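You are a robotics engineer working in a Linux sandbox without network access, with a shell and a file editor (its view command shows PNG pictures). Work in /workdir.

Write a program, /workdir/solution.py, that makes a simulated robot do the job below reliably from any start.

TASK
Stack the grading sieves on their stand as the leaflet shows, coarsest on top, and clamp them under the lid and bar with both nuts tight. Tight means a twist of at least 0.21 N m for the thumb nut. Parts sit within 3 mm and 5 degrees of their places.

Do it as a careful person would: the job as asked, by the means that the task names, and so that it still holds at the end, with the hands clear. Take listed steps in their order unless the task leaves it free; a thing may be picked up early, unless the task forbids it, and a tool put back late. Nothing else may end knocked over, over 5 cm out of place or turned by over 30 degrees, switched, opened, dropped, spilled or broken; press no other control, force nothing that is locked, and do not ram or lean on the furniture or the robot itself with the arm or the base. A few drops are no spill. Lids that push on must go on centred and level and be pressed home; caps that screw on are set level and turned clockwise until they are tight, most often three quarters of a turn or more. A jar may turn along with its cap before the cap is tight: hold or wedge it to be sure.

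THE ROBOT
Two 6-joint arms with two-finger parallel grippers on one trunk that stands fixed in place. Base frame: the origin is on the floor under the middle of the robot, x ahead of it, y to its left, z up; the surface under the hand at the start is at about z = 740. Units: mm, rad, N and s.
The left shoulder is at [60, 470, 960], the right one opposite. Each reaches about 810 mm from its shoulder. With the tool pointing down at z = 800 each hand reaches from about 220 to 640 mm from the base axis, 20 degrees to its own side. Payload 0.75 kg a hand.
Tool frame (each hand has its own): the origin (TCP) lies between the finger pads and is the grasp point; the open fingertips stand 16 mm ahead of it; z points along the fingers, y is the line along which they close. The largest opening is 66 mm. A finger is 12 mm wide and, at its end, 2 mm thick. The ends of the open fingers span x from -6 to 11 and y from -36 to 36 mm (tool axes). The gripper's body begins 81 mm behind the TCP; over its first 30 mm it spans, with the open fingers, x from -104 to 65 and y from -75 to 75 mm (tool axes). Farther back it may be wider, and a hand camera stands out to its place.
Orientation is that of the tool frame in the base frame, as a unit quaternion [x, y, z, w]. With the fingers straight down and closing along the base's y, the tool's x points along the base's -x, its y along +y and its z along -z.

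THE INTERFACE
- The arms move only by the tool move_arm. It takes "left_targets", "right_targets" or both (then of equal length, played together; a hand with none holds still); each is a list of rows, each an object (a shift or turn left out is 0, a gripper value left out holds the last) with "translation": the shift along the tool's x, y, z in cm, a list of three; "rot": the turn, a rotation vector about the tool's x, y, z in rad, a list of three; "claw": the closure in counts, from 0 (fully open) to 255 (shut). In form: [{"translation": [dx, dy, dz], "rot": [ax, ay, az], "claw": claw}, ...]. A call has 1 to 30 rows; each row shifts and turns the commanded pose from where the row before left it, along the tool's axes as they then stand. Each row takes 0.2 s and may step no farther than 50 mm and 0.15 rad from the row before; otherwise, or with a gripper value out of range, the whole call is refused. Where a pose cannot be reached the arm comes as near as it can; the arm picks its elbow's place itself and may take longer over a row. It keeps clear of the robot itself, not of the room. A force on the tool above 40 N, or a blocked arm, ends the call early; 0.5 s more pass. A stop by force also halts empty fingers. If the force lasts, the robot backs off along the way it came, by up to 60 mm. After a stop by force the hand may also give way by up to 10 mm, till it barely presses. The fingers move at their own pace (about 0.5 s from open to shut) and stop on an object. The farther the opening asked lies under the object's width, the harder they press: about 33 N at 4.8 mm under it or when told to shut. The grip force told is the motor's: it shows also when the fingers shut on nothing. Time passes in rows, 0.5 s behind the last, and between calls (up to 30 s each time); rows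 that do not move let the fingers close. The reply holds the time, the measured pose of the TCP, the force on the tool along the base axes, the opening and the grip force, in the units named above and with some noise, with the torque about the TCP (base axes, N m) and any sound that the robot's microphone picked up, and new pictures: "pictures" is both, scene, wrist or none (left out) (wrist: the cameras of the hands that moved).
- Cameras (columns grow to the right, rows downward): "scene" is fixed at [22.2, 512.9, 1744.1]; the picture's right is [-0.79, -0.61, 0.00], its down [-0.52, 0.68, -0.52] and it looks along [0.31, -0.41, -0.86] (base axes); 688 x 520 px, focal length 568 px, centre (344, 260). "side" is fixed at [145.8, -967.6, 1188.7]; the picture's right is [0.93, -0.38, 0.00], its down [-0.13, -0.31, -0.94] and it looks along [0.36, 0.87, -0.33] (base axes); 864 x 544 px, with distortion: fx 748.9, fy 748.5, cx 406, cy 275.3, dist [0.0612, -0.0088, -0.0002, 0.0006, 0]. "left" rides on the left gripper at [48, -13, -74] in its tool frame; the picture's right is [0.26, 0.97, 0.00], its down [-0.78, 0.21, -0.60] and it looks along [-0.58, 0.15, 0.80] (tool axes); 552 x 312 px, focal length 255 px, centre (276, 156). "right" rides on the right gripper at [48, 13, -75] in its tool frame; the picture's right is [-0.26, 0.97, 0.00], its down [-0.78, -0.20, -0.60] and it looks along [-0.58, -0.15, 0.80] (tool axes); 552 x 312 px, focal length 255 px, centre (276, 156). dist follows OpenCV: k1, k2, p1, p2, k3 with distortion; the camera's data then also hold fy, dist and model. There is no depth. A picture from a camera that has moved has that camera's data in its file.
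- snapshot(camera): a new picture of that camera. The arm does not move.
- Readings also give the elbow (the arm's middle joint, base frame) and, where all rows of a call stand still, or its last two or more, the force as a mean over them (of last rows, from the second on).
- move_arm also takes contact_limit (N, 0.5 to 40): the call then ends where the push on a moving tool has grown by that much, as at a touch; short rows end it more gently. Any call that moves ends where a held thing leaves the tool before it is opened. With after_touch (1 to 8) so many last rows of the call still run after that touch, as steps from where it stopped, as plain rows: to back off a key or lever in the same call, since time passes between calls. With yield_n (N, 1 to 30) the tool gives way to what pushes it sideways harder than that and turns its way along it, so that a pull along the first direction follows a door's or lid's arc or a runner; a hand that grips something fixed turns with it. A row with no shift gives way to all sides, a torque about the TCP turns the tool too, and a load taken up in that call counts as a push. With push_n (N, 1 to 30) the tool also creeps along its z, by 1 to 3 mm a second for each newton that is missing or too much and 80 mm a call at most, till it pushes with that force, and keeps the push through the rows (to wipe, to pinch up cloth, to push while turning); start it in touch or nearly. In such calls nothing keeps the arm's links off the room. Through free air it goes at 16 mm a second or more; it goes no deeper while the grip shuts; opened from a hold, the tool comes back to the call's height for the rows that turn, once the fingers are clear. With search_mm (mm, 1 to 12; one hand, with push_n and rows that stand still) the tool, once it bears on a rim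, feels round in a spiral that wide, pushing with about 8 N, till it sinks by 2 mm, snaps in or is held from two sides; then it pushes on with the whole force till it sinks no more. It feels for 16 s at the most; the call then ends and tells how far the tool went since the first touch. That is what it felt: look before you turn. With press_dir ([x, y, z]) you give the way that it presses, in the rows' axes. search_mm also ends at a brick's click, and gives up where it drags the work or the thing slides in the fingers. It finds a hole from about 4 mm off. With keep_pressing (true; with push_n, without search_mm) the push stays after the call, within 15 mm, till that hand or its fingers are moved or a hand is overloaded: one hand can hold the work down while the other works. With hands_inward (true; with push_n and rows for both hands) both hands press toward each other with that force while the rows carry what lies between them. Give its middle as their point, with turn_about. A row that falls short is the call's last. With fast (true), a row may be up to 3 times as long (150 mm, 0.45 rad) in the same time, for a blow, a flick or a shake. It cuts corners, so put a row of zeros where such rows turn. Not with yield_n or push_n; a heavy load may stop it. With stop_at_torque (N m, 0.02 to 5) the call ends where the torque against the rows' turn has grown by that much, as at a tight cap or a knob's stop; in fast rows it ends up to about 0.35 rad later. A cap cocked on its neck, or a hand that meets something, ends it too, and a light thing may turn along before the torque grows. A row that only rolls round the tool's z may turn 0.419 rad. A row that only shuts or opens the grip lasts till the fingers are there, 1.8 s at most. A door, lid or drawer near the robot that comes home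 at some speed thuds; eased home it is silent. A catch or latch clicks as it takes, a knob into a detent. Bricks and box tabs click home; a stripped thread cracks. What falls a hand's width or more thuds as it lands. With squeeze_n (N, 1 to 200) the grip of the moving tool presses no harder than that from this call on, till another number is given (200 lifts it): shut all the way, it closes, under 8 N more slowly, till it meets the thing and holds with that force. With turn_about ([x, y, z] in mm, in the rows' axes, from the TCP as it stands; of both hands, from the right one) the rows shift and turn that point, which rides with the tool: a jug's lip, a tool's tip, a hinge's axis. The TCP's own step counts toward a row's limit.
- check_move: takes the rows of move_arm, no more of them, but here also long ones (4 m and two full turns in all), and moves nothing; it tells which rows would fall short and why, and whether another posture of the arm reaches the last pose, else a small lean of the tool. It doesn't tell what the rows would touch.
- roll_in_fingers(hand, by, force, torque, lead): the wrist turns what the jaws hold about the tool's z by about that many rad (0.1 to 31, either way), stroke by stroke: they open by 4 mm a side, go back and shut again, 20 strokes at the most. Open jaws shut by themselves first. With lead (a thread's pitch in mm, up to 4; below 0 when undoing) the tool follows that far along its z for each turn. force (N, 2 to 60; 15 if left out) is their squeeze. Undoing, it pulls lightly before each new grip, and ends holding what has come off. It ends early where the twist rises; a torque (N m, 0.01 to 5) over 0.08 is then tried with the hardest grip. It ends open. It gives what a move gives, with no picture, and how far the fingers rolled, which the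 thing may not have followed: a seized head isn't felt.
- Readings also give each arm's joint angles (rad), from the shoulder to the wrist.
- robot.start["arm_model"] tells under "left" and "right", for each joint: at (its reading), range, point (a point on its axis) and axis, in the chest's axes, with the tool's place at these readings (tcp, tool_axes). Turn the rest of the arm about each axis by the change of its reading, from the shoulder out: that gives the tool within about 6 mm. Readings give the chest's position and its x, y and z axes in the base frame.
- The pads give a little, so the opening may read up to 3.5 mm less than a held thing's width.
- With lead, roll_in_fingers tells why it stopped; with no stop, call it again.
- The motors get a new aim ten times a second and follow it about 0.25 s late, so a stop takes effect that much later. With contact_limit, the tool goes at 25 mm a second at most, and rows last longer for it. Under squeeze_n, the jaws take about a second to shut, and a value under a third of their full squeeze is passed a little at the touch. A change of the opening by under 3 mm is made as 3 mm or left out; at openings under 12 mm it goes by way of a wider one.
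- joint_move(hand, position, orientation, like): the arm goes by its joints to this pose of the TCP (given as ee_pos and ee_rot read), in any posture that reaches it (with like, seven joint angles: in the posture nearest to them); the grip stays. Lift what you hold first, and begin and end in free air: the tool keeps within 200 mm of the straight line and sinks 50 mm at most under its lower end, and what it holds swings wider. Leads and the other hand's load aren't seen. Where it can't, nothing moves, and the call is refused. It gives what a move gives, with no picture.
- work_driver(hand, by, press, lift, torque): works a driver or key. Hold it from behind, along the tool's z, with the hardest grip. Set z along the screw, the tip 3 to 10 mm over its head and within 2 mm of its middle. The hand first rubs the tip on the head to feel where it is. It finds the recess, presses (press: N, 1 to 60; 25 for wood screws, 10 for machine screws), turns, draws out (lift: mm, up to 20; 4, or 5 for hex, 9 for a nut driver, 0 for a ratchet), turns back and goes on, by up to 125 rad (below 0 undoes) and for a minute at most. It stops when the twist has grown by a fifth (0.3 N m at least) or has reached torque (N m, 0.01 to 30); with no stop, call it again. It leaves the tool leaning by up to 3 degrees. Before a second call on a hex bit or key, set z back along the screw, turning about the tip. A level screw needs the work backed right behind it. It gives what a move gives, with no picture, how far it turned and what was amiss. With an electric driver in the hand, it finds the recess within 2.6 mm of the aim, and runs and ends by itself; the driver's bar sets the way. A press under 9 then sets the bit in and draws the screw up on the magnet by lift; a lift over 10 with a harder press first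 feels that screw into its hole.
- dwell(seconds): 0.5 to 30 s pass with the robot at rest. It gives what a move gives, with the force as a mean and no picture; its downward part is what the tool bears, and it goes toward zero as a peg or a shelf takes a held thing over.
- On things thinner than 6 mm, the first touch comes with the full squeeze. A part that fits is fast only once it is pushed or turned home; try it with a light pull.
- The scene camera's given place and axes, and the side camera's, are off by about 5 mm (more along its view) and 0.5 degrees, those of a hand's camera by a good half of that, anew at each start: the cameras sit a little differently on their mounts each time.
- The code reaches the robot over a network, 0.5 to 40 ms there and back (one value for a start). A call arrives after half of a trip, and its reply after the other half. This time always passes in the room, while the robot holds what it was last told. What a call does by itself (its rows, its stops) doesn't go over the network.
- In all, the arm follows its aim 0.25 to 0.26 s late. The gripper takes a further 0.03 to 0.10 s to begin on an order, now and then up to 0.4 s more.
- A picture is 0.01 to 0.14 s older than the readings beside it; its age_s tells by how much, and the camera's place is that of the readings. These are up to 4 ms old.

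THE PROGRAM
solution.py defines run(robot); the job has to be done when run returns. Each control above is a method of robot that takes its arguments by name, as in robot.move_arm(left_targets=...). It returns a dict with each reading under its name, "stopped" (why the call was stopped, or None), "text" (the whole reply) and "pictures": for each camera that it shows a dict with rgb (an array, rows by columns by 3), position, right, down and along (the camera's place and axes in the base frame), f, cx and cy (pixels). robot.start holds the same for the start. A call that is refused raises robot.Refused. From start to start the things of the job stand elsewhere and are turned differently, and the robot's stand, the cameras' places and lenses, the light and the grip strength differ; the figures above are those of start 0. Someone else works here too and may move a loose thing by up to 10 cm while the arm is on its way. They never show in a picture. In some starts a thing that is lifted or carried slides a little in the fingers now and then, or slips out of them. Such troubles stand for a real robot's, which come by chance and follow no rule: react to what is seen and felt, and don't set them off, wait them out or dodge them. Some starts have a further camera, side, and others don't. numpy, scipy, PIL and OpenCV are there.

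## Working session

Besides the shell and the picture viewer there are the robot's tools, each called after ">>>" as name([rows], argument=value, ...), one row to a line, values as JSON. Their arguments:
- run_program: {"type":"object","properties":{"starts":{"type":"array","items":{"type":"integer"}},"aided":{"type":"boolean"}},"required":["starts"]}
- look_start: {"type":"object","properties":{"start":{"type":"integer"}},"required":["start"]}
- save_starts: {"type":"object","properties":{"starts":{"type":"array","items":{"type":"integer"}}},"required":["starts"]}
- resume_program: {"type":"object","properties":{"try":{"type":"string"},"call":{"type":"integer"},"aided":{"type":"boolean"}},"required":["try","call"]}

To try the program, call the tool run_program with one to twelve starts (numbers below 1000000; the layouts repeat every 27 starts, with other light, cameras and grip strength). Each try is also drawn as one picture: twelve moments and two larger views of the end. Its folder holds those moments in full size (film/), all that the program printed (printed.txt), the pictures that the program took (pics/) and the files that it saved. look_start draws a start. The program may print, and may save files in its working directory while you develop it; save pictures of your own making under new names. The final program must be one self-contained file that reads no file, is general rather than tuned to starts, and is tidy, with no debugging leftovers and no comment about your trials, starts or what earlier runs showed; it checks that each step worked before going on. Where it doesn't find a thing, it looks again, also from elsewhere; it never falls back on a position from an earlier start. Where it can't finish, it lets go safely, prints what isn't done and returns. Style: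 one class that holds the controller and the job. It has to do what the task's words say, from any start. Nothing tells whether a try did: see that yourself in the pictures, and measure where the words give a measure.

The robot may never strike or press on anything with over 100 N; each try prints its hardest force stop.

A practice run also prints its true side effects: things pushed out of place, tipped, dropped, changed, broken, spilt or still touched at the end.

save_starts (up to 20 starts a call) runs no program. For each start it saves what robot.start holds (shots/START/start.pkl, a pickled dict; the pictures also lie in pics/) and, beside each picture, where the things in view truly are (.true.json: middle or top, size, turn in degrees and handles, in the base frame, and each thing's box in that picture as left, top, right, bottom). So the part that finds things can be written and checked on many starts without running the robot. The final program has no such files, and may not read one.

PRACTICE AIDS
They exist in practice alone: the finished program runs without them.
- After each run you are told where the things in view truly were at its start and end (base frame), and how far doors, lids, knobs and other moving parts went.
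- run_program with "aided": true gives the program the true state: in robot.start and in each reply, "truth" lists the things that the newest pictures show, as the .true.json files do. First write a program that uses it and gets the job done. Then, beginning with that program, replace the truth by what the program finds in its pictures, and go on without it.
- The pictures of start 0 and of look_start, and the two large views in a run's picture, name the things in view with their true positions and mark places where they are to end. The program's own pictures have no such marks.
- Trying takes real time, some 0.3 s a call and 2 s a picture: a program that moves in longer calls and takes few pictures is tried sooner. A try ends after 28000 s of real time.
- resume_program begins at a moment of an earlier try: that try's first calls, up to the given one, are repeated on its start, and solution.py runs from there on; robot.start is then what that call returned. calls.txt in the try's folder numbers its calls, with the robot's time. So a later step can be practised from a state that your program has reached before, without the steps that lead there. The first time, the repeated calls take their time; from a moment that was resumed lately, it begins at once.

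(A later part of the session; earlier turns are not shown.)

```bash
cd /workdir; sed -i '/sighting.miss = np.linalg.norm(miss)/d; /self.doubt = np.sqrt(np.diag(np.linalg.inv(normal))\[:24\])/d' src/d_vision.py; python build.py; python /tmp/lint.py; wc job.py; sed -n 1,420p job.py
```

```text
unused arg aim_view self
unused local plan_view share
unused local plan_view share
unused arg pinch_pose self
unused arg misfit self
names ['_']
attrs []
defs ['__init__']
classes ['SieveStacker'] lines 1984 longest 138
['def footprint(part):', '            others = [footprint(other) for other in self.things() if other is not part]', '        known = prism_gap(cells, [footprint(part) for part in self.things()]).min(-1) < 25', '            self.room.taken |= prism_gap(cells, footprint(bar))[..., 0] < 10', '        return self.stand.place is not None and prism_gap(place, footprint(self.stand))[0] < 0', '        prisms = [footprint(part) for part in self.things() if not any(part is other for other in but)]', "            print('Setback:', trouble)", "        print('Not done: ' + '; '.join(undone) if undone else 'The sieves are stacked and clamped.')"]
  1984  13181 105835 job.py
"""Stack the grading sieves on their stand and clamp them under the lid and bar.

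Lengths are in mm, angles in rad, and places in the robot's base frame.
"""
from types import SimpleNamespace

import cv2
import numpy as np
from scipy import ndimage
from scipy.spatial.transform import Rotation

UP = np.array([0.0, 0.0, 1.0])
DEG = np.pi / 180

# The arms: six driven joints each, mirrored about the robot's middle.
DRIVEN = [0, 1, 3, 4, 5, 6]
UPPER_ARM = np.array([60.0, 0.0, 300.0])
FOREARM, HAND = 300.0, 199.7
MIDWAY = np.array([0, -0.26, 1.625, 0, 0.185, 0])     # the middle of each joint's range
SWING = np.array([2.9, 1.44, 1.275, 2.9, 1.935, 2.95])  # and how far it turns to either side
PLAY = np.array([2, 14, 8, 4, 3, 4]) / 1000         # how far friction keeps each joint behind its aim
SAG = np.array([0, 21, 4, 1.5, 3, -2]) / 1000       # and how far the arm's weight does
FINE = np.array([1, 0, 0, 1, 1, 1])                 # the joints that follow small moves
CART = (180.0, 600.0, 820.0)                        # how far the robot's own stand reaches ahead, aside and up
STILL = {'rot': [0, 0, 0]}


def turn(axis, angle):
    """Rotation matrices about x, y or z (axis 0, 1 or 2) for one angle or many."""
    angle = np.asarray(angle, float)
    i, j = (axis + 1) % 3, (axis + 2) % 3
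    matrix = np.zeros(angle.shape + (3, 3))
    matrix[..., axis, axis] = 1
    matrix[..., i, i] = matrix[..., j, j] = np.cos(angle)
    matrix[..., j, i] = np.sin(angle)
    matrix[..., i, j] = -np.sin(angle)
    return matrix


def from_vector(vector):
    return Rotation.from_rotvec(vector).as_matrix()


def to_vector(matrix):
    return Rotation.from_matrix(matrix).as_rotvec()


def unit(vector):
    return vector / (np.linalg.norm(vector, axis=-1, keepdims=True) + 1e-12)


def heading(vector):
    return np.arctan2(vector[1], vector[0])


def level(angle):
    """The horizontal unit vector with this heading."""
    return np.array([np.cos(angle), np.sin(angle), 0.0])


def wrap(angle, period=2 * np.pi):
    return (angle + period / 2) % period - period / 2


def apart(a, b):
    """Horizontal distance."""
    return np.hypot(a[0] - b[0], a[1] - b[1])


def pointing(yaw, lean=0.0, bank=0.0):
    """Tool axes: fingers down, camera looking along yaw, fingertips swung that way by lean."""
    return turn(2, yaw) @ turn(1, -lean) @ turn(0, bank) @ np.diag([-1.0, 1.0, -1.0])


def links(arm, joints):
    """TCP, tool axes, and a point on and the direction of each joint's axis."""
    q = np.moveaxis(np.asarray(joints, float), -1, 0)
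    frames = [turn(2, arm.sign * q[0])]
    for axis, angle in ((1, q[1]), (1, q[2]), (2, arm.sign * q[3]), (1, q[4]), (2, arm.sign * q[5])):
        frames.append(frames[-1] @ turn(axis, angle))
    elbow = arm.shoulder + frames[1] @ UPPER_ARM
    wrist = elbow + FOREARM * frames[2][..., 2]
    pivots = [arm.shoulder, arm.shoulder, elbow, wrist, wrist, wrist]
    axes = [arm.sign * f[..., 2] if k in (0, 3, 5) else f[..., 1] for k, f in enumerate(frames)]
    return wrist + HAND * frames[5][..., 2], frames[5], pivots, axes


def forward(arm, joints):
    return links(arm, joints)[:2]


def jacobian(arm, joints, point):
    """How a point that rides with the tool shifts and turns with each joint."""
    _, _, pivots, axes = links(arm, joints)
    axes = np.array(axes)
    return np.hstack([np.cross(axes, point - np.array(pivots)), axes]).T


def inverse(arm, place, axes, roll=0.0):
    """The elbow-up joint angles for a tool pose, with the forearm near this roll, or None where it is out of reach."""
    wrist = place - HAND * axes[:, 2] - arm.shoulder
    upper, crank = np.linalg.norm(UPPER_ARM), np.arctan2(UPPER_ARM[0], UPPER_ARM[2])
    cosine = (wrist @ wrist - upper ** 2 - FOREARM ** 2) / (2 * upper * FOREARM)
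    if abs(cosine) >= 1:
        return None
    bend, waist = np.arccos(cosine), heading(wrist)
    lift = np.arctan2(np.hypot(*wrist[:2]), wrist[2]) - np.arctan2(FOREARM * np.sin(bend), upper + FOREARM * cosine)
    rest = (turn(2, waist) @ turn(1, lift + bend)).T @ axes
    roll = arm.sign * roll + wrap(np.arctan2(rest[1, 2], rest[0, 2]) - arm.sign * roll, np.pi)
    rest = turn(2, -roll) @ rest
    pitch, spin = np.arctan2(rest[0, 2], rest[2, 2]), np.arctan2(rest[1, 0], rest[1, 1])
    joints = np.array([arm.sign * waist, lift - crank, bend + crank, arm.sign * roll, pitch, arm.sign * spin])
    return joints if (abs(joints - MIDWAY) < SWING).all() else None


def camera_pose(picture):
    u, _, v = np.linalg.svd(np.array([picture['right'], picture['down'], picture['along']]).T)
    return np.array(picture['position'], float), u @ v


def swung(axes, direction):
    """These axes after the least turn that lays their z along a direction."""
    axis = np.cross(axes[:, 2], direction) + 1e-9 * axes[:, 0]
    return from_vector(axis / np.linalg.norm(axis) * np.arctan2(np.linalg.norm(axis), axes[:, 2] @ direction)) @ axes


def tilt(axes):
    return np.arccos(np.clip(axes[2, 2], -1, 1))


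# Colours as points in the plane of hue and saturation, after white balance.
PAINTS = {
    'table': (-0.165, 0.17), 'board': (0.30, 0.20), 'grey': (0.01, 0.01),
    'purple': (-0.01, -0.48), 'blue': (-0.44, -0.41), 'green': (-0.28, 0.46),
    'yellow': (0.53, 0.58), 'orange': (0.71, 0.31), 'red': (0.80, 0.05),
}
LABELS = list(PAINTS)
TABLE_RGB = np.array([0.735, 1.0, 0.80])
SIEVES = ['purple', 'blue', 'green', 'yellow', 'orange', 'red']     # finest to coarsest

# The things, each measured from the middle of its foot.
TABLE, BOARD = 740.0, 748.0
RADIUS, BORE, RIM, LEDGE, SKIRT = 49.1, 46.2, 29.0, 9.7, 7.0
PITCH = RIM - SKIRT
BASE, POST, COLLAR, STUD, STUD_RADIUS = np.array([95.0, 65.0, 20.0]), 72.0, 201.0, 229.0, 3.9
BAR, BAR_LIFT = np.array([88.0, 13.0, 10.0]), 7.0
TIP = STUD - COLLAR - BAR[2]        # how far a stud stands out of the bar
LID_RADIUS, LID_TOP, KNOB_RADIUS, KNOB_TOP = 50.0, 8.0, 13.5, 25.0
NUT_RADIUS, NUT_TOP, NUT_HEAD, HUB_RADIUS, HUB = 15.0, 16.0, 10.0, 8.0, 6.0
MIDDLE = {'sieve': 18.0, 'pan': 18.0, 'lid': 8.0, 'bar': 8.0, 'nut': 10.0, 'stand': 20.0, 'studs': 215.0, 'tip': 14.0}
OPENING = {'sieve': 30.0, 'pan': 30.0, 'lid': 52.0, 'bar': 50.0, 'nut': 55.0}    # of the fingers, to take each
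GRIPPED = {'sieve': 0.4, 'pan': 0.4, 'lid': 18.0, 'bar': 18.0, 'nut': 20.0}     # the least opening with each between them
STEP = {'pan': 20.0, 'sieve': PITCH, 'lid': PITCH, 'bar': COLLAR, 'nut': COLLAR + 17}   # from its support's foot to each one's
DEPTH = {'pan': 4.0, 'sieve': SKIRT, 'lid': SKIRT, 'bar': 28.0, 'nut': 11.0}        # how far each goes into or over it
NUT_REACH = 548.0       # from a shoulder, with the hand upright over a stud
FARTHEST = 720.0        # and with the hand leaning, to a thing on the table
CAUGHT = {'pan': 3.5, 'sieve': 4.0, 'lid': 3.5, 'bar': 4.0, 'nut': 4.2}          # standing higher than this, it has caught
STROKE = 5.6            # one turn of the wrist on a nut
SNUG, TIGHT = 0.14, 0.23        # the torques (N m) that end running a nut down, and tightening it
PIVOT = 61.0            # pulled by one post, the stand turns about a point this far beyond its middle
OVERHANG = 40.0         # how far its base may stand out over the table's edge, if nothing else brings it within reach
LEANS = np.array([0, 10, -10, 20, -20, 30, -30, 42, -42, 48, 55]) * DEG
OVERTURNED = 2.2        # the tilt from which a part counts as lying upside down
STEEPEST = {'pan': 0.55, 'sieve': 0.55, 'lid': 0.75, 'bar': 0.55, 'nut': 0.2}       # lean of the hand that seats each
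# Postures for the first look round: bearing, reach, height, yaw, lean and bank.
SURVEY = [(15, 250, 1040, -30, -10, 0), (12, 420, 1040, -25, -10, 0), (30, 300, 1030, -20, -10, 15),
          (55, 330, 1030, 0, -10, 0), (55, 480, 1030, -80, 0, 15), (45, 480, 1040, 0, -5, -10),
          (35, 520, 1030, -150, 0, 0), (15, 480, 1030, -70, 0, 0), (8, 500, 1030, 90, 0, 0), (10, 330, 1030, 60, -10, -15)]

# The grid of the plan views of the table.
CELL = 3.0
GRID_X, GRID_Y = np.meshgrid(np.arange(150, 1000, CELL), np.arange(-800, 1000, CELL), indexing='ij')


def chroma(rgb):
    red, green, blue = np.moveaxis(rgb, -1, 0)
    return np.stack([red - (green + blue) / 2, 0.866 * (green - blue)], -1) / (rgb.max(-1, keepdims=True) + 2)


def likeness(rgb, test):
    """How much pixels look like the inner side of an edge of this sort."""
    if test in ('dark', 'light', 'shade'):
        return np.log((rgb.mean(-1) if test == 'shade' else rgb.min(-1)) + 10) * (-1 if test == 'dark' else 1)
    colour = chroma(rgb)
    if test in SIEVES:
        paint = np.array(PAINTS[test])
        along, off = colour @ unit(paint), colour @ unit(paint[::-1] * [1, -1])
        pale = np.clip((along - 2.5 * abs(off)) / 0.2, 0, 1)
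        return 0.6 * pale + 0.5 * np.maximum(1 - np.linalg.norm(colour - paint, axis=-1) / 0.5, 0)
    like = np.maximum(1 - np.linalg.norm(colour - PAINTS['grey'], axis=-1) / 0.22, 0)
    return 0.6 * like - np.log(rgb.max(-1) + 10) if test == 'black' else like


def sample(image, pixels):
    """An image's values at any array of (column, row) places."""
    flat = pixels.reshape(-1, 2).astype(np.float32)
    padded = np.resize(flat, (len(flat) // 1000 + 1, 1000, 2))
    values = cv2.remap(image, padded, None, cv2.INTER_LINEAR, borderMode=cv2.BORDER_REPLICATE)
    return values.reshape(-1, *image.shape[2:])[:len(flat)].reshape(pixels.shape[:-1] + image.shape[2:])


def circle(radius, height, middle=(0.0, 0.0), count=72):
    """An outline is an array of [point, tangent, way out of the surface] rows."""
    out = turn(2, np.arange(count) * 2 * np.pi / count)[..., 0]
    return np.stack([radius * out + [*middle, height], np.cross(UP, out), out], 1)


def lobes():
    """The outline of a thumb nut's top."""
    angles = np.arange(64) * np.pi / 32
    points = (14.75 + 0.65 * np.cos(8 * angles))[:, None] * turn(2, angles)[..., 0] + NUT_TOP * UP
    along = unit(np.roll(points, -1, 0) - np.roll(points, 1, 0))
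    return np.stack([points, along, np.cross(along, UP)], 1)


def line(start, end, out, spacing=5):
    start, end = np.array(start, float), np.array(end, float)
    count = max(3, int(np.linalg.norm(end - start) / spacing))
    points = start + np.outer((np.arange(count) + 0.5) / count, end - start)
    return np.stack(np.broadcast_arrays(points, unit(end - start), np.array(out, float)), 1)


def faces(outline, eye):
    return np.einsum('ij,ij->i', outline[:, 2], eye - outline[:, 0]) > 0


def wall(top, drop, eye):
    """The silhouette of an upright wall: its foot where it faces the eye, else its top."""
    outline = top.copy()
    outline[faces(top, eye), 0, 2] -= drop
    return outline


def contour(top, drop, eye):
    """The silhouette of a prism seen from above, below or beside."""
    front, rims = faces(top, eye), []
    for way, height in ((1, top[0, 0, 2]), (-1, top[0, 0, 2] - drop)):
        rim = top[front != (way * (eye[2] - height) > 0)]
        rim[:, 0, 2], rim[:, 2, 2] = height, way
        rims.append(rim)
    flanks = [line(point, point - drop * UP, out, 1.5) for point, _, out in top[front != np.roll(front, 1)]]
    return np.vstack(rims + (flanks if abs(unit(eye - top[:, 0].mean(0))[2]) < 0.7 else []))


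def hollow(top, bottom, eye):
    """The silhouette of the inside of a round wall, less what its near side hides."""
    top, bottom, radius = top * [[1], [1], [-1]], bottom * [[1], [1], [-1]], np.hypot(*top[0, 0, :2])
    outline = np.where(faces(top, eye)[:, None, None], bottom, top)
    points = outline[:, 0]
    at_rim = points + (eye - points) * ((top[0, 0, 2] - points[:, 2]) / (eye[2] - points[:, 2]))[:, None]
    return outline[np.hypot(*at_rim[:, :2].T) < radius + 0.01]


def rectangle(size, end_spacing=5):
    x, y, z = size
    return np.vstack([line((k * x, -y, z), (k * x, y, z), (k, 0, 0), end_spacing) for k in (1, -1)]
                     + [line((-x, k * y, z), (x, k * y, z), (0, k, 0)) for k in (1, -1)])


def flanks(middle, low, high, eye, spacing):
    """The two upright edges of a stud."""
    side = unit(np.cross(UP, eye - [*middle, 0]))
    return np.vstack([line(k * STUD_RADIUS * side + [*middle, low], k * STUD_RADIUS * side + [*middle, high], k * side, spacing)
                      for k in (1, -1)])


def stud(middle, eye):
    """The silhouette of a stud and the collar under it."""
    side = unit(np.cross(UP, eye - [*middle, 0]))
    tip, collar = circle(STUD_RADIUS - 0.9, STUD, middle, 12), circle(8.9, COLLAR, middle, 28)
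    return np.vstack([flanks(middle, COLLAR + 7, STUD - 2, eye, 2), tip[~faces(tip, eye)],
                      wall(collar[abs(collar[:, 2] @ side) > 0.55], 5, eye)])


def outlines(part, eye):
    """The edges that a part shows to an eye in its own frame, each with the test that finds it."""
    if part.kind in ('sieve', 'pan'):
        inside = hollow(circle(BORE, RIM - 0.3), circle(BORE, LEDGE), eye)
        chamfer = circle(BORE, RIM - 1.3) * [[1], [1], [-1]]
        paint, near = part.name if part.kind == 'sieve' else 'light', inside[:, 0, 2] > LEDGE
        return [(paint, wall(circle(RADIUS, RIM), PITCH - 0.5, eye)), (paint, inside[near]), ('shade', inside[~near]),
                ('shade', chamfer[faces(chamfer, eye)])]
    if part.kind == 'lid':
        return [('light', wall(circle(LID_RADIUS, LID_TOP), 2, eye)),
                ('dark', wall(circle(KNOB_RADIUS, KNOB_TOP, count=36), KNOB_TOP - LID_TOP, eye))]
    if part.kind == 'bar':
        top = rectangle(BAR, 3)
        return [('grey or dark or light', top[~faces(top, eye)]), ('dark or light', top[faces(top, eye)])] + [
            ('dark', circle(4.2, BAR[2], (x, 0), 10)) for x in (POST, -POST)]
    if part.kind == 'nut':
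        rise, head = unit(eye - NUT_HEAD * UP)[2], contour(lobes(), NUT_HEAD, eye)
        if abs(rise) > 0.35:
            return [('black or light', head), ('dark or light', circle(4.3, NUT_TOP * (rise > 0), count=24))]
        hub = contour(circle(HUB_RADIUS, HUB, count=24), HUB, eye)
        return [('grey', np.vstack([head, hub[hub[:, 0, 2] < HUB]]))]
    if part.kind == 'studs':
        return [('grey or dark', stud((x, 0), eye)) for x in (POST, -POST)]
    if part.kind == 'tip':
        shoulder = circle(STUD_RADIUS, TIP - 1.2, count=24)
        edges = [circle(STUD_RADIUS - 1, TIP, count=24), wall(shoulder, TIP - 1.2, eye), flanks((0, 0), 1, TIP - 2, eye, 1)]
        return [('dark or light', np.vstack(edges))]
    top = rectangle(BASE - [1, 1, 0])
    return [('grey', top[~faces(top, eye)]),
            ('dark', np.vstack([wall(circle(51.7, BASE[2] + 4), 4, eye), hollow(circle(47.3, BASE[2] + 4), circle(47.3, BASE[2]), eye)]))]


def stencil(kind, yaw):
    """Where a part's own colour lies in a plan view, and where the table shows around it."""
    reach = {'stand': 150, 'bar': 114, 'nut': 36}.get(kind, 78)
    x, y = np.mgrid[-reach:reach + 1:CELL, -reach:reach + 1:CELL]
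    along, across = np.abs(x * np.cos(yaw) + y * np.sin(yaw)), np.abs(y * np.cos(yaw) - x * np.sin(yaw))
    if kind in ('stand', 'bar'):
        size = BASE if kind == 'stand' else BAR
        beyond = np.maximum(along - size[0], across - size[1])
    else:
        beyond = np.hypot(x, y) - (NUT_RADIUS if kind == 'nut' else RADIUS)
    if kind == 'sieve':
        return abs(beyond + 1) < 2.5, (beyond < -25) | (abs(beyond - 22) < 5)
    return beyond < -3, abs(beyond - 13) < 5


def finger(width, side):
    """The corners of one finger in the tool frame."""
    corners = np.array([[-7, 0, 17], [7, 0, 17], [-7, 3, 17], [7, 3, 17], [-24, 0, -58], [24, 0, -58],
                        [-25, 24, -45], [25, 24, -45], [-25, 26, -68], [25, 26, -68]], float)
    return (corners + [0, width / 2, 0]) * [1, side, 1]


def hand_balls(arm, width):
    """Balls (x, y, z, radius) that fill the gripper, the first four of them its fingertips."""
    half = width / 2
    balls = [(0, k * (half + y), z, r) for y, z, r in ((1, 11, 5), (4, -2, 9), (7, -18, 13)) for k in (1, -1)]
    balls += [(j * x, k * (half + 11), z, 15) for x, z in ((8, -36), (11, -58)) for j in (1, -1) for k in (1, -1)]
    balls += [(x, y, -94, 19) for x in (13, -13) for y in (-60, -30, 0, 30, 60)]
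    balls += [(-8, 0, -125, 30), (0, 0, -165, 32), (0, 0, -200, 35), (50, 13 * arm.sign, -85, 16)]
    return np.array(balls + [(-60, 0, -120, 23), (-85, 0, -112, 27), (-103, 0, -105, 25)], float)


def part_balls(part):
    """Balls that fill a part, in its own frame."""
    if part.kind == 'nut':
        return np.array([[0, 0, 12, 15.0]])
    if part.kind == 'bar':
        return np.array([[x, 0, 9, 13] for x in np.linspace(-76, 76, 9)])
    radius = 8 if part.kind == 'lid' else 14
    return np.column_stack([circle(RADIUS - radius, radius, count=16)[:, 0], np.full(16, radius)])


def hull(part):
    """Points that enclose a part, in its own frame."""
    if part.kind == 'bar':
        return np.vstack([rectangle(BAR * [1, 1, k])[:, 0] for k in (0, 1)])
    rings = {'nut': ((HUB_RADIUS, 0), (NUT_RADIUS, HUB), (NUT_RADIUS, NUT_TOP)),
             'lid': ((BORE, 0), (LID_RADIUS, LID_TOP), (KNOB_RADIUS, KNOB_TOP))}.get(
        part.kind, ((BORE, 0), (RADIUS, SKIRT), (RADIUS, RIM)))
    return np.vstack([circle(*ring)[:, 0] for ring in rings])


def tumbles(nut):
    """The other ways in which a nut that is taken for flat can lie: leaning on something, on its rim or upside down."""
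    for angle, height, ways in ((35, 11.5, 8), (90, NUT_RADIUS, 12), (180, 8.0, 1)):
        for way in np.arange(ways) * 2 * np.pi / ways:
            axes = from_vector(angle * DEG * level(way))
            yield SimpleNamespace(place=nut.place + height * UP - 8 * axes[:, 2], axes=axes)


def leans_for(axes):
    """The leans of the hand, in a part's own frame, for gripping it at this pose."""
    return wrap(LEANS + np.pi * (tilt(axes) > OVERTURNED))


def lean_cost(lean):
    lean = abs(wrap(lean, np.pi))
    return 3 * lean + 20 * max(lean - 0.55, 0)


def rests(part):
    """The ways to lay a part down, as yaw, rise and axes: flat, but an overturned nut first on its rim."""
    if part.kind == 'nut' and tilt(part.axes) > OVERTURNED:
        return [(0.0, NUT_RADIUS * UP, turn(2, yaw) @ turn(1, np.pi / 2)) for yaw in np.arange(0, 360, 45) * DEG]
    return [(yaw, 0 * UP, turn(2, yaw)) for yaw in np.arange(0, 180, 30 if part.kind == 'bar' else 180) * DEG]


def towed(pivot, path, side):
    """The stand's places and yaws as one post is led along a path (or along many) and the pivot trails it."""
    ways = []
    for post in path:
        ways.append(unit(post - pivot))
        pivot = post - (POST + PIVOT) * ways[-1]
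    ways = np.array(ways)
    return path - POST * ways, np.arctan2(side * ways[..., 1], side * ways[..., 0])


def prism(place, top, radius, size=(0, 0), yaw=0.0):
    """An upright obstacle: a rectangle of this half size, widened all round by the radius."""
    return [place[0], place[1], top, radius, size[0], size[1], yaw]


def prism_gap(points, prisms):
    """The level distance from each point to each prism, below zero inside."""
    x, y, _, radius, half_x, half_y, yaw = np.asarray(prisms, float).reshape(-1, 7).T
    dx, dy = points[..., :1] - x, points[..., 1:2] - y
    along = abs(dx * np.cos(yaw) + dy * np.sin(yaw)) - half_x
    across = abs(dy * np.cos(yaw) - dx * np.sin(yaw)) - half_y
    return np.hypot(np.maximum(along, 0), np.maximum(across, 0)) + np.minimum(np.maximum(along, across), 0) - radius


def footprint(part):
    yaw = heading(part.axes[:, 0])
    if part.kind in ('stand', 'bar'):
        size = BASE if part.kind == 'stand' else BAR
        return prism(part.place, part.place[2] + size[2], 0, size, yaw)
    radius, height = (NUT_RADIUS, NUT_TOP) if part.kind == 'nut' else (RADIUS, RIM)
    top = part.place[2] + max(height * part.axes[2, 2], 0) + radius * np.sin(tilt(part.axes))
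    return prism(part.place + height / 2 * part.axes[:, 2], top, radius + 1)


def tower(place, yaw):
    """The finished stack on a stand with this pose, as obstacles with some room to spare."""
    return [prism(place, TABLE + BASE[2], 8, BASE, yaw), prism(place, TABLE + COLLAR, RADIUS + 8),
```

```bash
cd /workdir; sed -n 420,800p job.py
```

```text
    return [prism(place, TABLE + BASE[2], 8, BASE, yaw), prism(place, TABLE + COLLAR, RADIUS + 8),
            prism(place, TABLE + STUD, 20, (POST, 0), yaw)]


def at_cells(image, points):
    """A plan view's values under these points."""
    rows = np.clip(np.rint((points[..., 0] - GRID_X[0, 0]) / CELL), 0, image.shape[0] - 1).astype(int)
    columns = np.clip(np.rint((points[..., 1] - GRID_Y[0, 0]) / CELL), 0, image.shape[1] - 1).astype(int)
    return image[rows, columns]


def patches(mask, least_area):
    """A mask's large patches, each as a mask of its own."""
    labels = ndimage.label(ndimage.binary_opening(mask, iterations=4))[0]
    return [labels == index + 1 for index in np.flatnonzero(np.bincount(labels.ravel())[1:] * CELL ** 2 > least_area)]


def bounds(mask):
    """The smallest rectangle round a mask, as a prism."""
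    middle, size, angle = cv2.minAreaRect(np.float32([GRID_X[mask], GRID_Y[mask]]).T.copy())
    return prism(middle, 0, 0, np.array(size) / 2 + CELL / 2, angle * DEG)


class SieveStacker:
    """Sees the table, moves the arms and does the job. A step that fails raises RuntimeError."""

    def __init__(self, robot):
        self.robot, self.now = robot, robot.start
        self.arms = [self.new_arm('left', -1), self.new_arm('right', 1)]
        self.stand = self.new_part('stand', 'stand')
        self.layers = [self.new_part('pan', 'pan')] + [self.new_part('sieve', name) for name in SIEVES]
        self.layers += [self.new_part('lid', 'lid'), self.new_part('bar', 'bar')]
        self.nuts = [self.new_part('nut', name) for name in ('first nut', 'second nut')]
        self.parts = self.layers + self.nuts
        self.held = None            # the part in a hand and its pose in that tool's frame
        self.active = self.arms[0]  # the arm whose turn it is
        self.observer = None        # the arm whose camera last measured the stack
        self.room = None            # the table, the boards and what stands on them
        self.gains, self.sightings = {}, []

    def new_arm(self, name, sign):
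        arm = SimpleNamespace(name=name, sign=sign, shoulder=np.array([60.0, -470.0 * sign, 960.0]),
                              error=np.zeros(12), sense=np.zeros(6), offset=None, parked=False, unsure=True)
        arm.aim, arm.sent = self.reading(arm), self.read_pose(arm)
        tcp, tool = forward(arm, arm.aim)
        eye, axes = camera_pose(self.now['pictures'][name])
        arm.mount = tool.T @ (eye - tcp), tool.T @ axes
        return arm

    @staticmethod
    def new_part(kind, name):
        return SimpleNamespace(kind=kind, name=name, place=None, axes=np.eye(3), mark=None,
                               lost=False, relays=0, seated=False, side=0, tight=False)

    # ----- readings -----

    def reading(self, arm):
        return np.array(self.now[arm.name + '_joint angles'])[DRIVEN]

    def read_pose(self, arm):
        return np.array(self.now[arm.name + '_ee_pos']), Rotation.from_quat(self.now[arm.name + '_ee_rot']).as_matrix()

    def opening(self, arm):
        return self.now[arm.name + '_width']

    def joints(self, arm):
        """The joint angles with their zero errors taken out."""
        return self.reading(arm) + arm.error[:6]

    def pose(self, arm):
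        return forward(arm, self.joints(arm))

    # ----- moving -----

    def send(self, arm, rows, **options):
        """Play rows on one arm; False if they were cut short."""
        for first in range(0, len(rows), 30):
            self.now = self.robot.move_arm(**{arm.name + '_targets': rows[first:first + 30]}, **options)
            if self.now['stopped'] or 'out of reach' in self.now['text']:
                arm.aim, arm.sent, arm.sense, arm.unsure = self.reading(arm), self.read_pose(arm), np.zeros(6), True
                if self.held and 'left the tool' in (self.now['stopped'] or ''):
                    self.lose()
                return False
        return True

    def resume(self, arm):
        """Make the robot's commanded pose the one that the rows are reckoned from, if that is in doubt."""
        if arm.unsure:
            arm.unsure = False
            self.now = self.robot.joint_move(hand=arm.name, position=list(arm.sent[0]), like=list(np.insert(arm.aim, 2, 0)),
                                             orientation=list(Rotation.from_matrix(arm.sent[1]).as_quat()))

    def drive(self, arm, aims, step=40.0, **options):
        """Command a run of joint angles, as rows no longer than step."""
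        rows = []
        for aim in aims:
            places, axes = forward(arm, np.linspace(arm.aim, aim, 13))
            shift = np.linalg.norm(np.diff(places, axis=0), axis=1).max()
            swing = np.linalg.norm(to_vector(axes[:-1].transpose(0, 2, 1) @ axes[1:]), axis=1).max()
            count = int(12 * max(shift / step, swing / 0.135)) + 1
            for place, tool in zip(*forward(arm, np.linspace(arm.aim, aim, count + 1)[1:])):
                rows.append({'translation': list(arm.sent[1].T @ (place - arm.sent[0]) / 10),
                             'rot': list(to_vector(arm.sent[1].T @ tool))})
                arm.sent = place, tool
            arm.aim = aim
        return self.send(arm, rows, **options)

    @staticmethod
    def load(arm, joints):
        """How much each joint's sag and friction grow with the arm's reach."""
        return np.array([1, apart(links(arm, joints)[2][3], arm.shoulder) / 500, 1, 1, 1, 1])

    def move(self, arm, path, step=40.0, **options):
        """Go through true joint angles, aiming each joint ahead by its sag and friction."""
        aims, last = [], self.joints(arm)
        for joints in path:
            if joints is None:
                raise RuntimeError(f'the {arm.name} arm cannot reach that far')
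            sense = np.where(abs(joints - last) > 0.003, np.sign(joints - last), arm.sense)
            if (sense != arm.sense).any():
                aims.append(last - arm.error[:6] + (sense * PLAY - SAG) * self.load(arm, last))
            aims.append(joints - arm.error[:6] + (sense * PLAY - SAG) * self.load(arm, joints))
            arm.sense, last = sense, joints
        arm.parked = False
        return self.drive(arm, aims, step, **options)

    def slide(self, arm, place, axes, step=15.0, **options):
        """Go to a pose in a straight line."""
        start, tool = self.pose(arm)
        swing, roll = to_vector(axes @ tool.T), self.joints(arm)[3]
        shares = np.linspace(0, 1, int(np.linalg.norm(place - start) / 30) + 2)[1:]
        path = [inverse(arm, start + share * (place - start), from_vector(share * swing) @ tool, roll) for share in shares]
        return self.move(arm, path, step, **options)

    def nudge(self, arm, change, **options):
        """Turn joints by small angles, taking up the play of those that reverse."""
        sense = np.where(change != 0, np.sign(change), arm.sense)
        play = 0.7 * (sense - arm.sense) * PLAY * self.load(arm, arm.aim)
        arm.sense = sense
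        return self.drive(arm, [arm.aim + change + play], 15.0, **options)

    def relax(self, arm):
        """Aim at where the arm stands, so that it neither pushes nor creeps."""
        aim, arm.sense = self.reading(arm) - SAG * self.load(arm, arm.aim), np.zeros(6)
        if arm.unsure:
            arm.aim, arm.sent = aim, forward(arm, aim)
            self.resume(arm)
        else:
            self.drive(arm, [aim])

    def settle(self, arm, place, axes, across=1.0, height=2.0, point=np.zeros(3), yaw=0.03, tries=6):
        """Bring a point of the tool to its place within these limits, moving as few of the sticky joints as will do."""
        weights = np.array([1 / across, 1 / across, 1 / height, 50, 50, 1.4 / yaw])
        for _ in range(tries):
            tcp, tool = self.pose(arm)
            miss = np.r_[place + axes @ point - tcp - tool @ point, to_vector(axes @ tool.T)] * weights
            if np.hypot(*miss[:2]) < 1 and abs(miss[2]) < 1 and abs(miss[3:]).max() < 1.4:
                return True
            rows = jacobian(arm, self.joints(arm), tcp + tool @ point) * weights[:, None]
            choices = []
            for choice in range(1, 64):
                used = rows * (choice >> np.arange(6) & 1)
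                change = np.linalg.solve(used.T @ used + np.eye(6), used.T @ miss)
                jitter = used * np.array([2, 3, 3, 3, 3, 2]) / 1000
                choices.append((((used @ change - miss) ** 2).sum() + (jitter ** 2).sum(), change))
            change = min(choices, key=lambda choice: choice[0])[1]
            if not self.nudge(arm, change * min(1, 0.06 / max(abs(change).max(), 1e-6))):
                break
        return False

    def poise(self, arm, place, axes, across, height, tries=6):
        """Settle at a pose and relax there, ready to grip; anew if the arm sinks or jumps as it relaxes."""
        for _ in range(3):
            self.settle(arm, place, axes, across, height, tries=tries)
            settled = self.pose(arm)[0]
            self.relax(arm)
            if np.linalg.norm(self.pose(arm)[0] - settled) < 2.5:
                break

    def fine_moves(self, arm):
        """The joint changes that shift the held part by 1 mm along x, y and z; the level ones by the finer joints alone."""
        rows = jacobian(arm, self.joints(arm), self.held_pose().place)
        fine = np.linalg.pinv(rows * np.c_[[1, 1, 0.3, 30, 30, 150]] * FINE)
        return np.array([fine[:, 0] * FINE, fine[:, 1] * FINE, np.linalg.pinv(rows)[:, 2]])

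    def sway(self, arm, shift):
        """Move the held part sideways by a few millimetres at most."""
        self.nudge(arm, unit(shift) * min(np.linalg.norm(shift), 4) @ self.fine_moves(arm))

    def feel(self, arm, width):
        """Press down lightly and let the robot feel round for a hole."""
        self.send(arm, [STILL] * 2, push_n=5, search_mm=width, press_dir=list(-self.pose(arm)[1][2]))
        arm.unsure = True
        self.relax(arm)

    def roll(self, arm, angle, pace, **options):
        """Turn the tool about its own axis, clockwise as seen from the wrist; False if it was stopped."""
        count, aim = int(abs(angle) / pace) + 1, arm.aim
        arm.aim, arm.sent = aim + [0, 0, 0, 0, 0, arm.sign * angle], (arm.sent[0], arm.sent[1] @ turn(2, angle))
        if self.send(arm, [{'rot': [0, 0, angle / count]}] * count, **options):
            return True
        self.drive(arm, [np.r_[aim[:5], arm.aim[5]]])
        return False

    def set_fingers(self, arm, width):
        """Open the fingers to about this width, or shut them; gives the opening that results."""
        self.send(arm, [{'claw': int(np.clip(255 * (1 - width / 66), 0, 255))}, STILL])
        return self.opening(arm)

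    def look(self, arm):
        self.send(arm, [STILL], pictures='wrist')
        return self.develop(self.now, arm.name)

    def overlook(self):
        return self.develop(self.robot.snapshot(camera='scene'), 'scene')

    @staticmethod
    def posture(arm, bearing, reach, height, yaw=0, lean=0, bank=0):
        """Joint angles for a pose told from the shoulder, its angles in degrees toward the robot's middle."""
        place = arm.shoulder * [1, 1, 0] + reach * level(arm.sign * bearing * DEG) + height * UP
        return inverse(arm, place, pointing(arm.sign * (bearing + yaw) * DEG, lean * DEG, arm.sign * bank * DEG))

    def park(self, arm):
        if not arm.parked:
            self.travel(arm, self.posture(arm, 15, 250, 1040))
            arm.parked = arm.unsure = True

    def take_turn(self, arm):
        """Get the other arm out of this one's way."""
        for other in self.arms:
            if other is not arm:
                self.park(other)
        self.active = arm

    # ----- pictures -----

    def develop(self, reply, camera):
        """Turn a camera's picture into a view: balanced colours, colour labels and the fingers' mask."""
        picture = reply['pictures'][camera]
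        rgb = cv2.GaussianBlur(picture['rgb'].astype(np.float32), (0, 0), 0.6)
        rgb *= self.white_balance(camera, rgb)
        view = SimpleNamespace(rgb=rgb, focal=picture['f'], arm=None,
                               centre=np.array([picture['cx'], picture['cy']]) - 0.5,
                               free=np.pad(np.ones(np.array(rgb.shape[:2]) - 6, np.uint8), 3))
        smooth = cv2.GaussianBlur(chroma(rgb), (0, 0), 0.5)
        view.label = np.uint8(np.linalg.norm(smooth[..., None, :] - np.float32(list(PAINTS.values())), axis=-1).argmin(-1))
        view.eye, view.axes = camera_pose(picture)
        for arm in self.arms:
            if arm.name == camera:
                view.arm, view.joints, view.width = arm, self.reading(arm), self.opening(arm)
                self.aim_view(view)
                self.mask_fingers(view)
        return view

    def white_balance(self, camera, rgb):
        """The gains that give the table top its known colour, kept as a running median for each camera."""
        pixels = rgb[::3, ::3].reshape(-1, 3)
        pixels = pixels[(pixels[:, 1] > 45) & (pixels[:, 1] < 230)]
        ratios = pixels / pixels[:, 1:2]
        ratios = ratios[(ratios[:, 0] < 0.87) & (ratios[:, 2] < 0.93)]
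        mode, near = TABLE_RGB, []
        for reach in (0.14, 0.1, 0.06, 0.06):
            near = ratios[np.linalg.norm(ratios - mode, axis=1) < reach]
            mode = np.median(near, 0) if len(near) else mode
        gains = self.gains.setdefault(camera, [])
        if len(near) > 300:
            gains.append(TABLE_RGB / mode)
        return np.float32(np.median(gains, 0) if gains else np.ones(3))

    def aim_view(self, view):
        """Place a hand's view by the present calibration."""
        arm = view.arm
        view.tcp, view.tool = forward(arm, view.joints + arm.error[:6])
        view.eye = view.tcp + view.tool @ (arm.mount[0] + arm.error[6:9])
        view.axes = view.tool @ from_vector(arm.error[9:]) @ arm.mount[1]

    def mask_fingers(self, view):
        covered = np.zeros_like(view.free)
        for side in (1, -1):
            corners = finger(view.width, side)
            points = (corners[:, None] + np.linspace(0, 1, 25)[:, None, None, None] * (corners - corners[:, None]))
            pixels, depth = self.project(view, view.tcp + points.reshape(-1, 3) @ view.tool.T)
            cv2.fillConvexPoly(covered, cv2.convexHull(np.int32(pixels[depth > 8])), 1)
        dark = (view.label == LABELS.index('grey')) | (view.rgb.max(-1) < 45)
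        view.free &= 1 - cv2.dilate(cv2.dilate(covered, np.ones((15, 15))) & dark | cv2.erode(covered, np.ones((15, 15))),
                                    np.ones((5, 5)))

    @staticmethod
    def project(view, points):
        seen = (points - view.eye) @ view.axes
        return seen[..., :2] / np.maximum(seen[..., 2:], 1) * view.focal + view.centre, seen[..., 2]

    def visible(self, view, points):
        pixels, depth = self.project(view, points)
        return (depth > 20) & (sample(view.free, np.clip(pixels, -5, 5000)) > 0)

    # ----- finding things in plan views -----

    def plan_view(self, views, height, paints):
        """The share of each group of paints at each cell of a level plane, and how well the cell was seen."""
        points = np.dstack([GRID_X, GRID_Y, np.full(GRID_X.shape, height)]).astype(np.float32)
        shares, seen = np.zeros((len(paints),) + GRID_X.shape, np.float32), np.zeros(GRID_X.shape, np.float32)
        for view in views:
            pixels, depth = self.project(view, points)
            pixels = np.clip(pixels, -5, 5000).astype(np.float32)
            label = cv2.remap((view.label + 1) * view.free, pixels, None, cv2.INTER_NEAREST)
            steep = (view.eye[2] - height) / np.linalg.norm(points - view.eye, axis=-1)
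            weight = np.where((label > 0) & (depth > 20) & (steep > 0.45), steep ** 6, 0)
            seen += weight
            for share, group in zip(shares, paints):
                share += weight * np.isin(label, [LABELS.index(paint) + 1 for paint in group])
        return shares / np.maximum(seen, 1e-6), seen

    def candidates(self, part, views, near=None, reach=130):
        """The likeliest poses of a part that lies on the table, best first."""
        paint = part.name if part.kind == 'sieve' else 'grey'
        height = (TABLE + BOARD) / 2 + (MIDDLE[part.kind] if part.kind != 'bar' else 18)
        (own, bare), seen = self.plan_view(views, height, [[paint], ['table', 'board']])
        inside = self.room.inside if self.room else np.full(GRID_X.shape, 99)
        seen = np.float32((seen > 0) & (inside > -3))
        if part.kind == 'sieve':
            own, bare = cv2.dilate(own, np.ones((3, 3))), 1 - own
        yaws = np.arange(0, 180, 6) * DEG if part.kind in ('stand', 'bar') else [0.0]
        scores = []
        for yaw in yaws:
            score = 1
            for image, kernel in zip((own, bare), stencil(part.kind, yaw)):
                kernel = np.float32(kernel / kernel.sum())
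                score = score * cv2.filter2D(image * seen, -1, kernel) / (0.7 * cv2.filter2D(seen, -1, kernel) + 0.3)
            scores.append(score)
        best, which = np.max(scores, 0), np.argmax(scores, 0)
        best[inside < -3] = 0
        if near is not None:
            best[np.hypot(GRID_X - near[0], GRID_Y - near[1]) > reach] = 0
        if part.kind == 'nut':
            others = [footprint(other) for other in self.things() if other is not part]
            best[prism_gap(np.dstack([GRID_X, GRID_Y]), others).min(-1, initial=99) < 4] = 0
        found = []
        while len(found) < 5 and best.max() > 0.3:
            cell = np.unravel_index(best.argmax(), best.shape)
            place = np.array([GRID_X[cell], GRID_Y[cell], 0.0])
            place[2] = self.surface(place) + (BAR_LIFT if part.kind == 'bar' else 0)
            found.append(SimpleNamespace(place=place, axes=turn(2, yaws[which[cell]]), score=float(best[cell])))
            best[np.hypot(GRID_X - place[0], GRID_Y - place[1]) < (25 if part.kind == 'nut' else 70)] = 0
        return found

    # ----- fitting outlines -----

    def edges(self, view, part, place, axes, window):
        """Edges across the part's outline within so many pixels: how good, how far off, and how a move shifts them."""
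        steps = np.arange(-window - 2, window + 2.1, 0.5)
        scores, misses, rows, total = [], [], [], 0
        for test, outline in outlines(part, axes.T @ (view.eye - place)):
            total += len(outline)
            outline = outline @ axes.T
            outline = outline[self.visible(view, place + outline[:, 0])] if len(outline) else outline
            if not len(outline):
                continue
            points = place + outline[:, 0]
            pixels, depth = self.project(view, points)
            along = self.project(view, points + (0.4 if part.kind in ('nut', 'tip') else 1.0) * outline[:, 1])[0] - pixels
            normals = unit(along[:, ::-1] * [1, -1])
            normals *= np.sign(((self.project(view, points + 0.1 * outline[:, 2])[0] - pixels) * normals).sum(1))[:, None]
            across = pixels[:, None] + steps[:, None] * normals[:, None]
            rgb = np.median([sample(view.rgb, across + k * along[:, None]) for k in (-1.8, -0.9, 0, 0.9, 1.8)], 0)
            change = np.linalg.norm(rgb[:, 2:] - rgb[:, :-2], axis=2)
            before, peak, after = change[:, 2:-4], change[:, 3:-3], change[:, 4:-2]
            like = np.array([likeness(rgb, option) for option in test.split(' or ')])
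            drop = (like[..., :-8] - like[..., 8:]).max(0)
            found = (peak >= before) & (peak >= after) & (drop > 0.1) & (sample(view.free, across)[:, 4:-4] > 0)
            scores.append(found * np.sqrt(peak) * np.minimum(drop, 0.8))
            misses.append(steps[4:-4] + 0.25 * (before - after) / np.minimum(before - 2 * peak + after, -1e-6))
            lever = np.column_stack([normals * view.focal, -((pixels - view.centre) * normals).sum(1)])
            lever = lever / depth[:, None] @ view.axes.T
            rows.append(np.hstack([lever, np.cross(outline[:, 0] - MIDDLE[part.kind] * axes[:, 2], lever)]))
        if sum(map(len, rows)) < 12:
            return None
        return SimpleNamespace(score=np.vstack(scores), miss=np.vstack(misses), rows=np.vstack(rows), steps=steps[4:-4], total=total)

    @staticmethod
    def likeliest_move(edges, spread):
```

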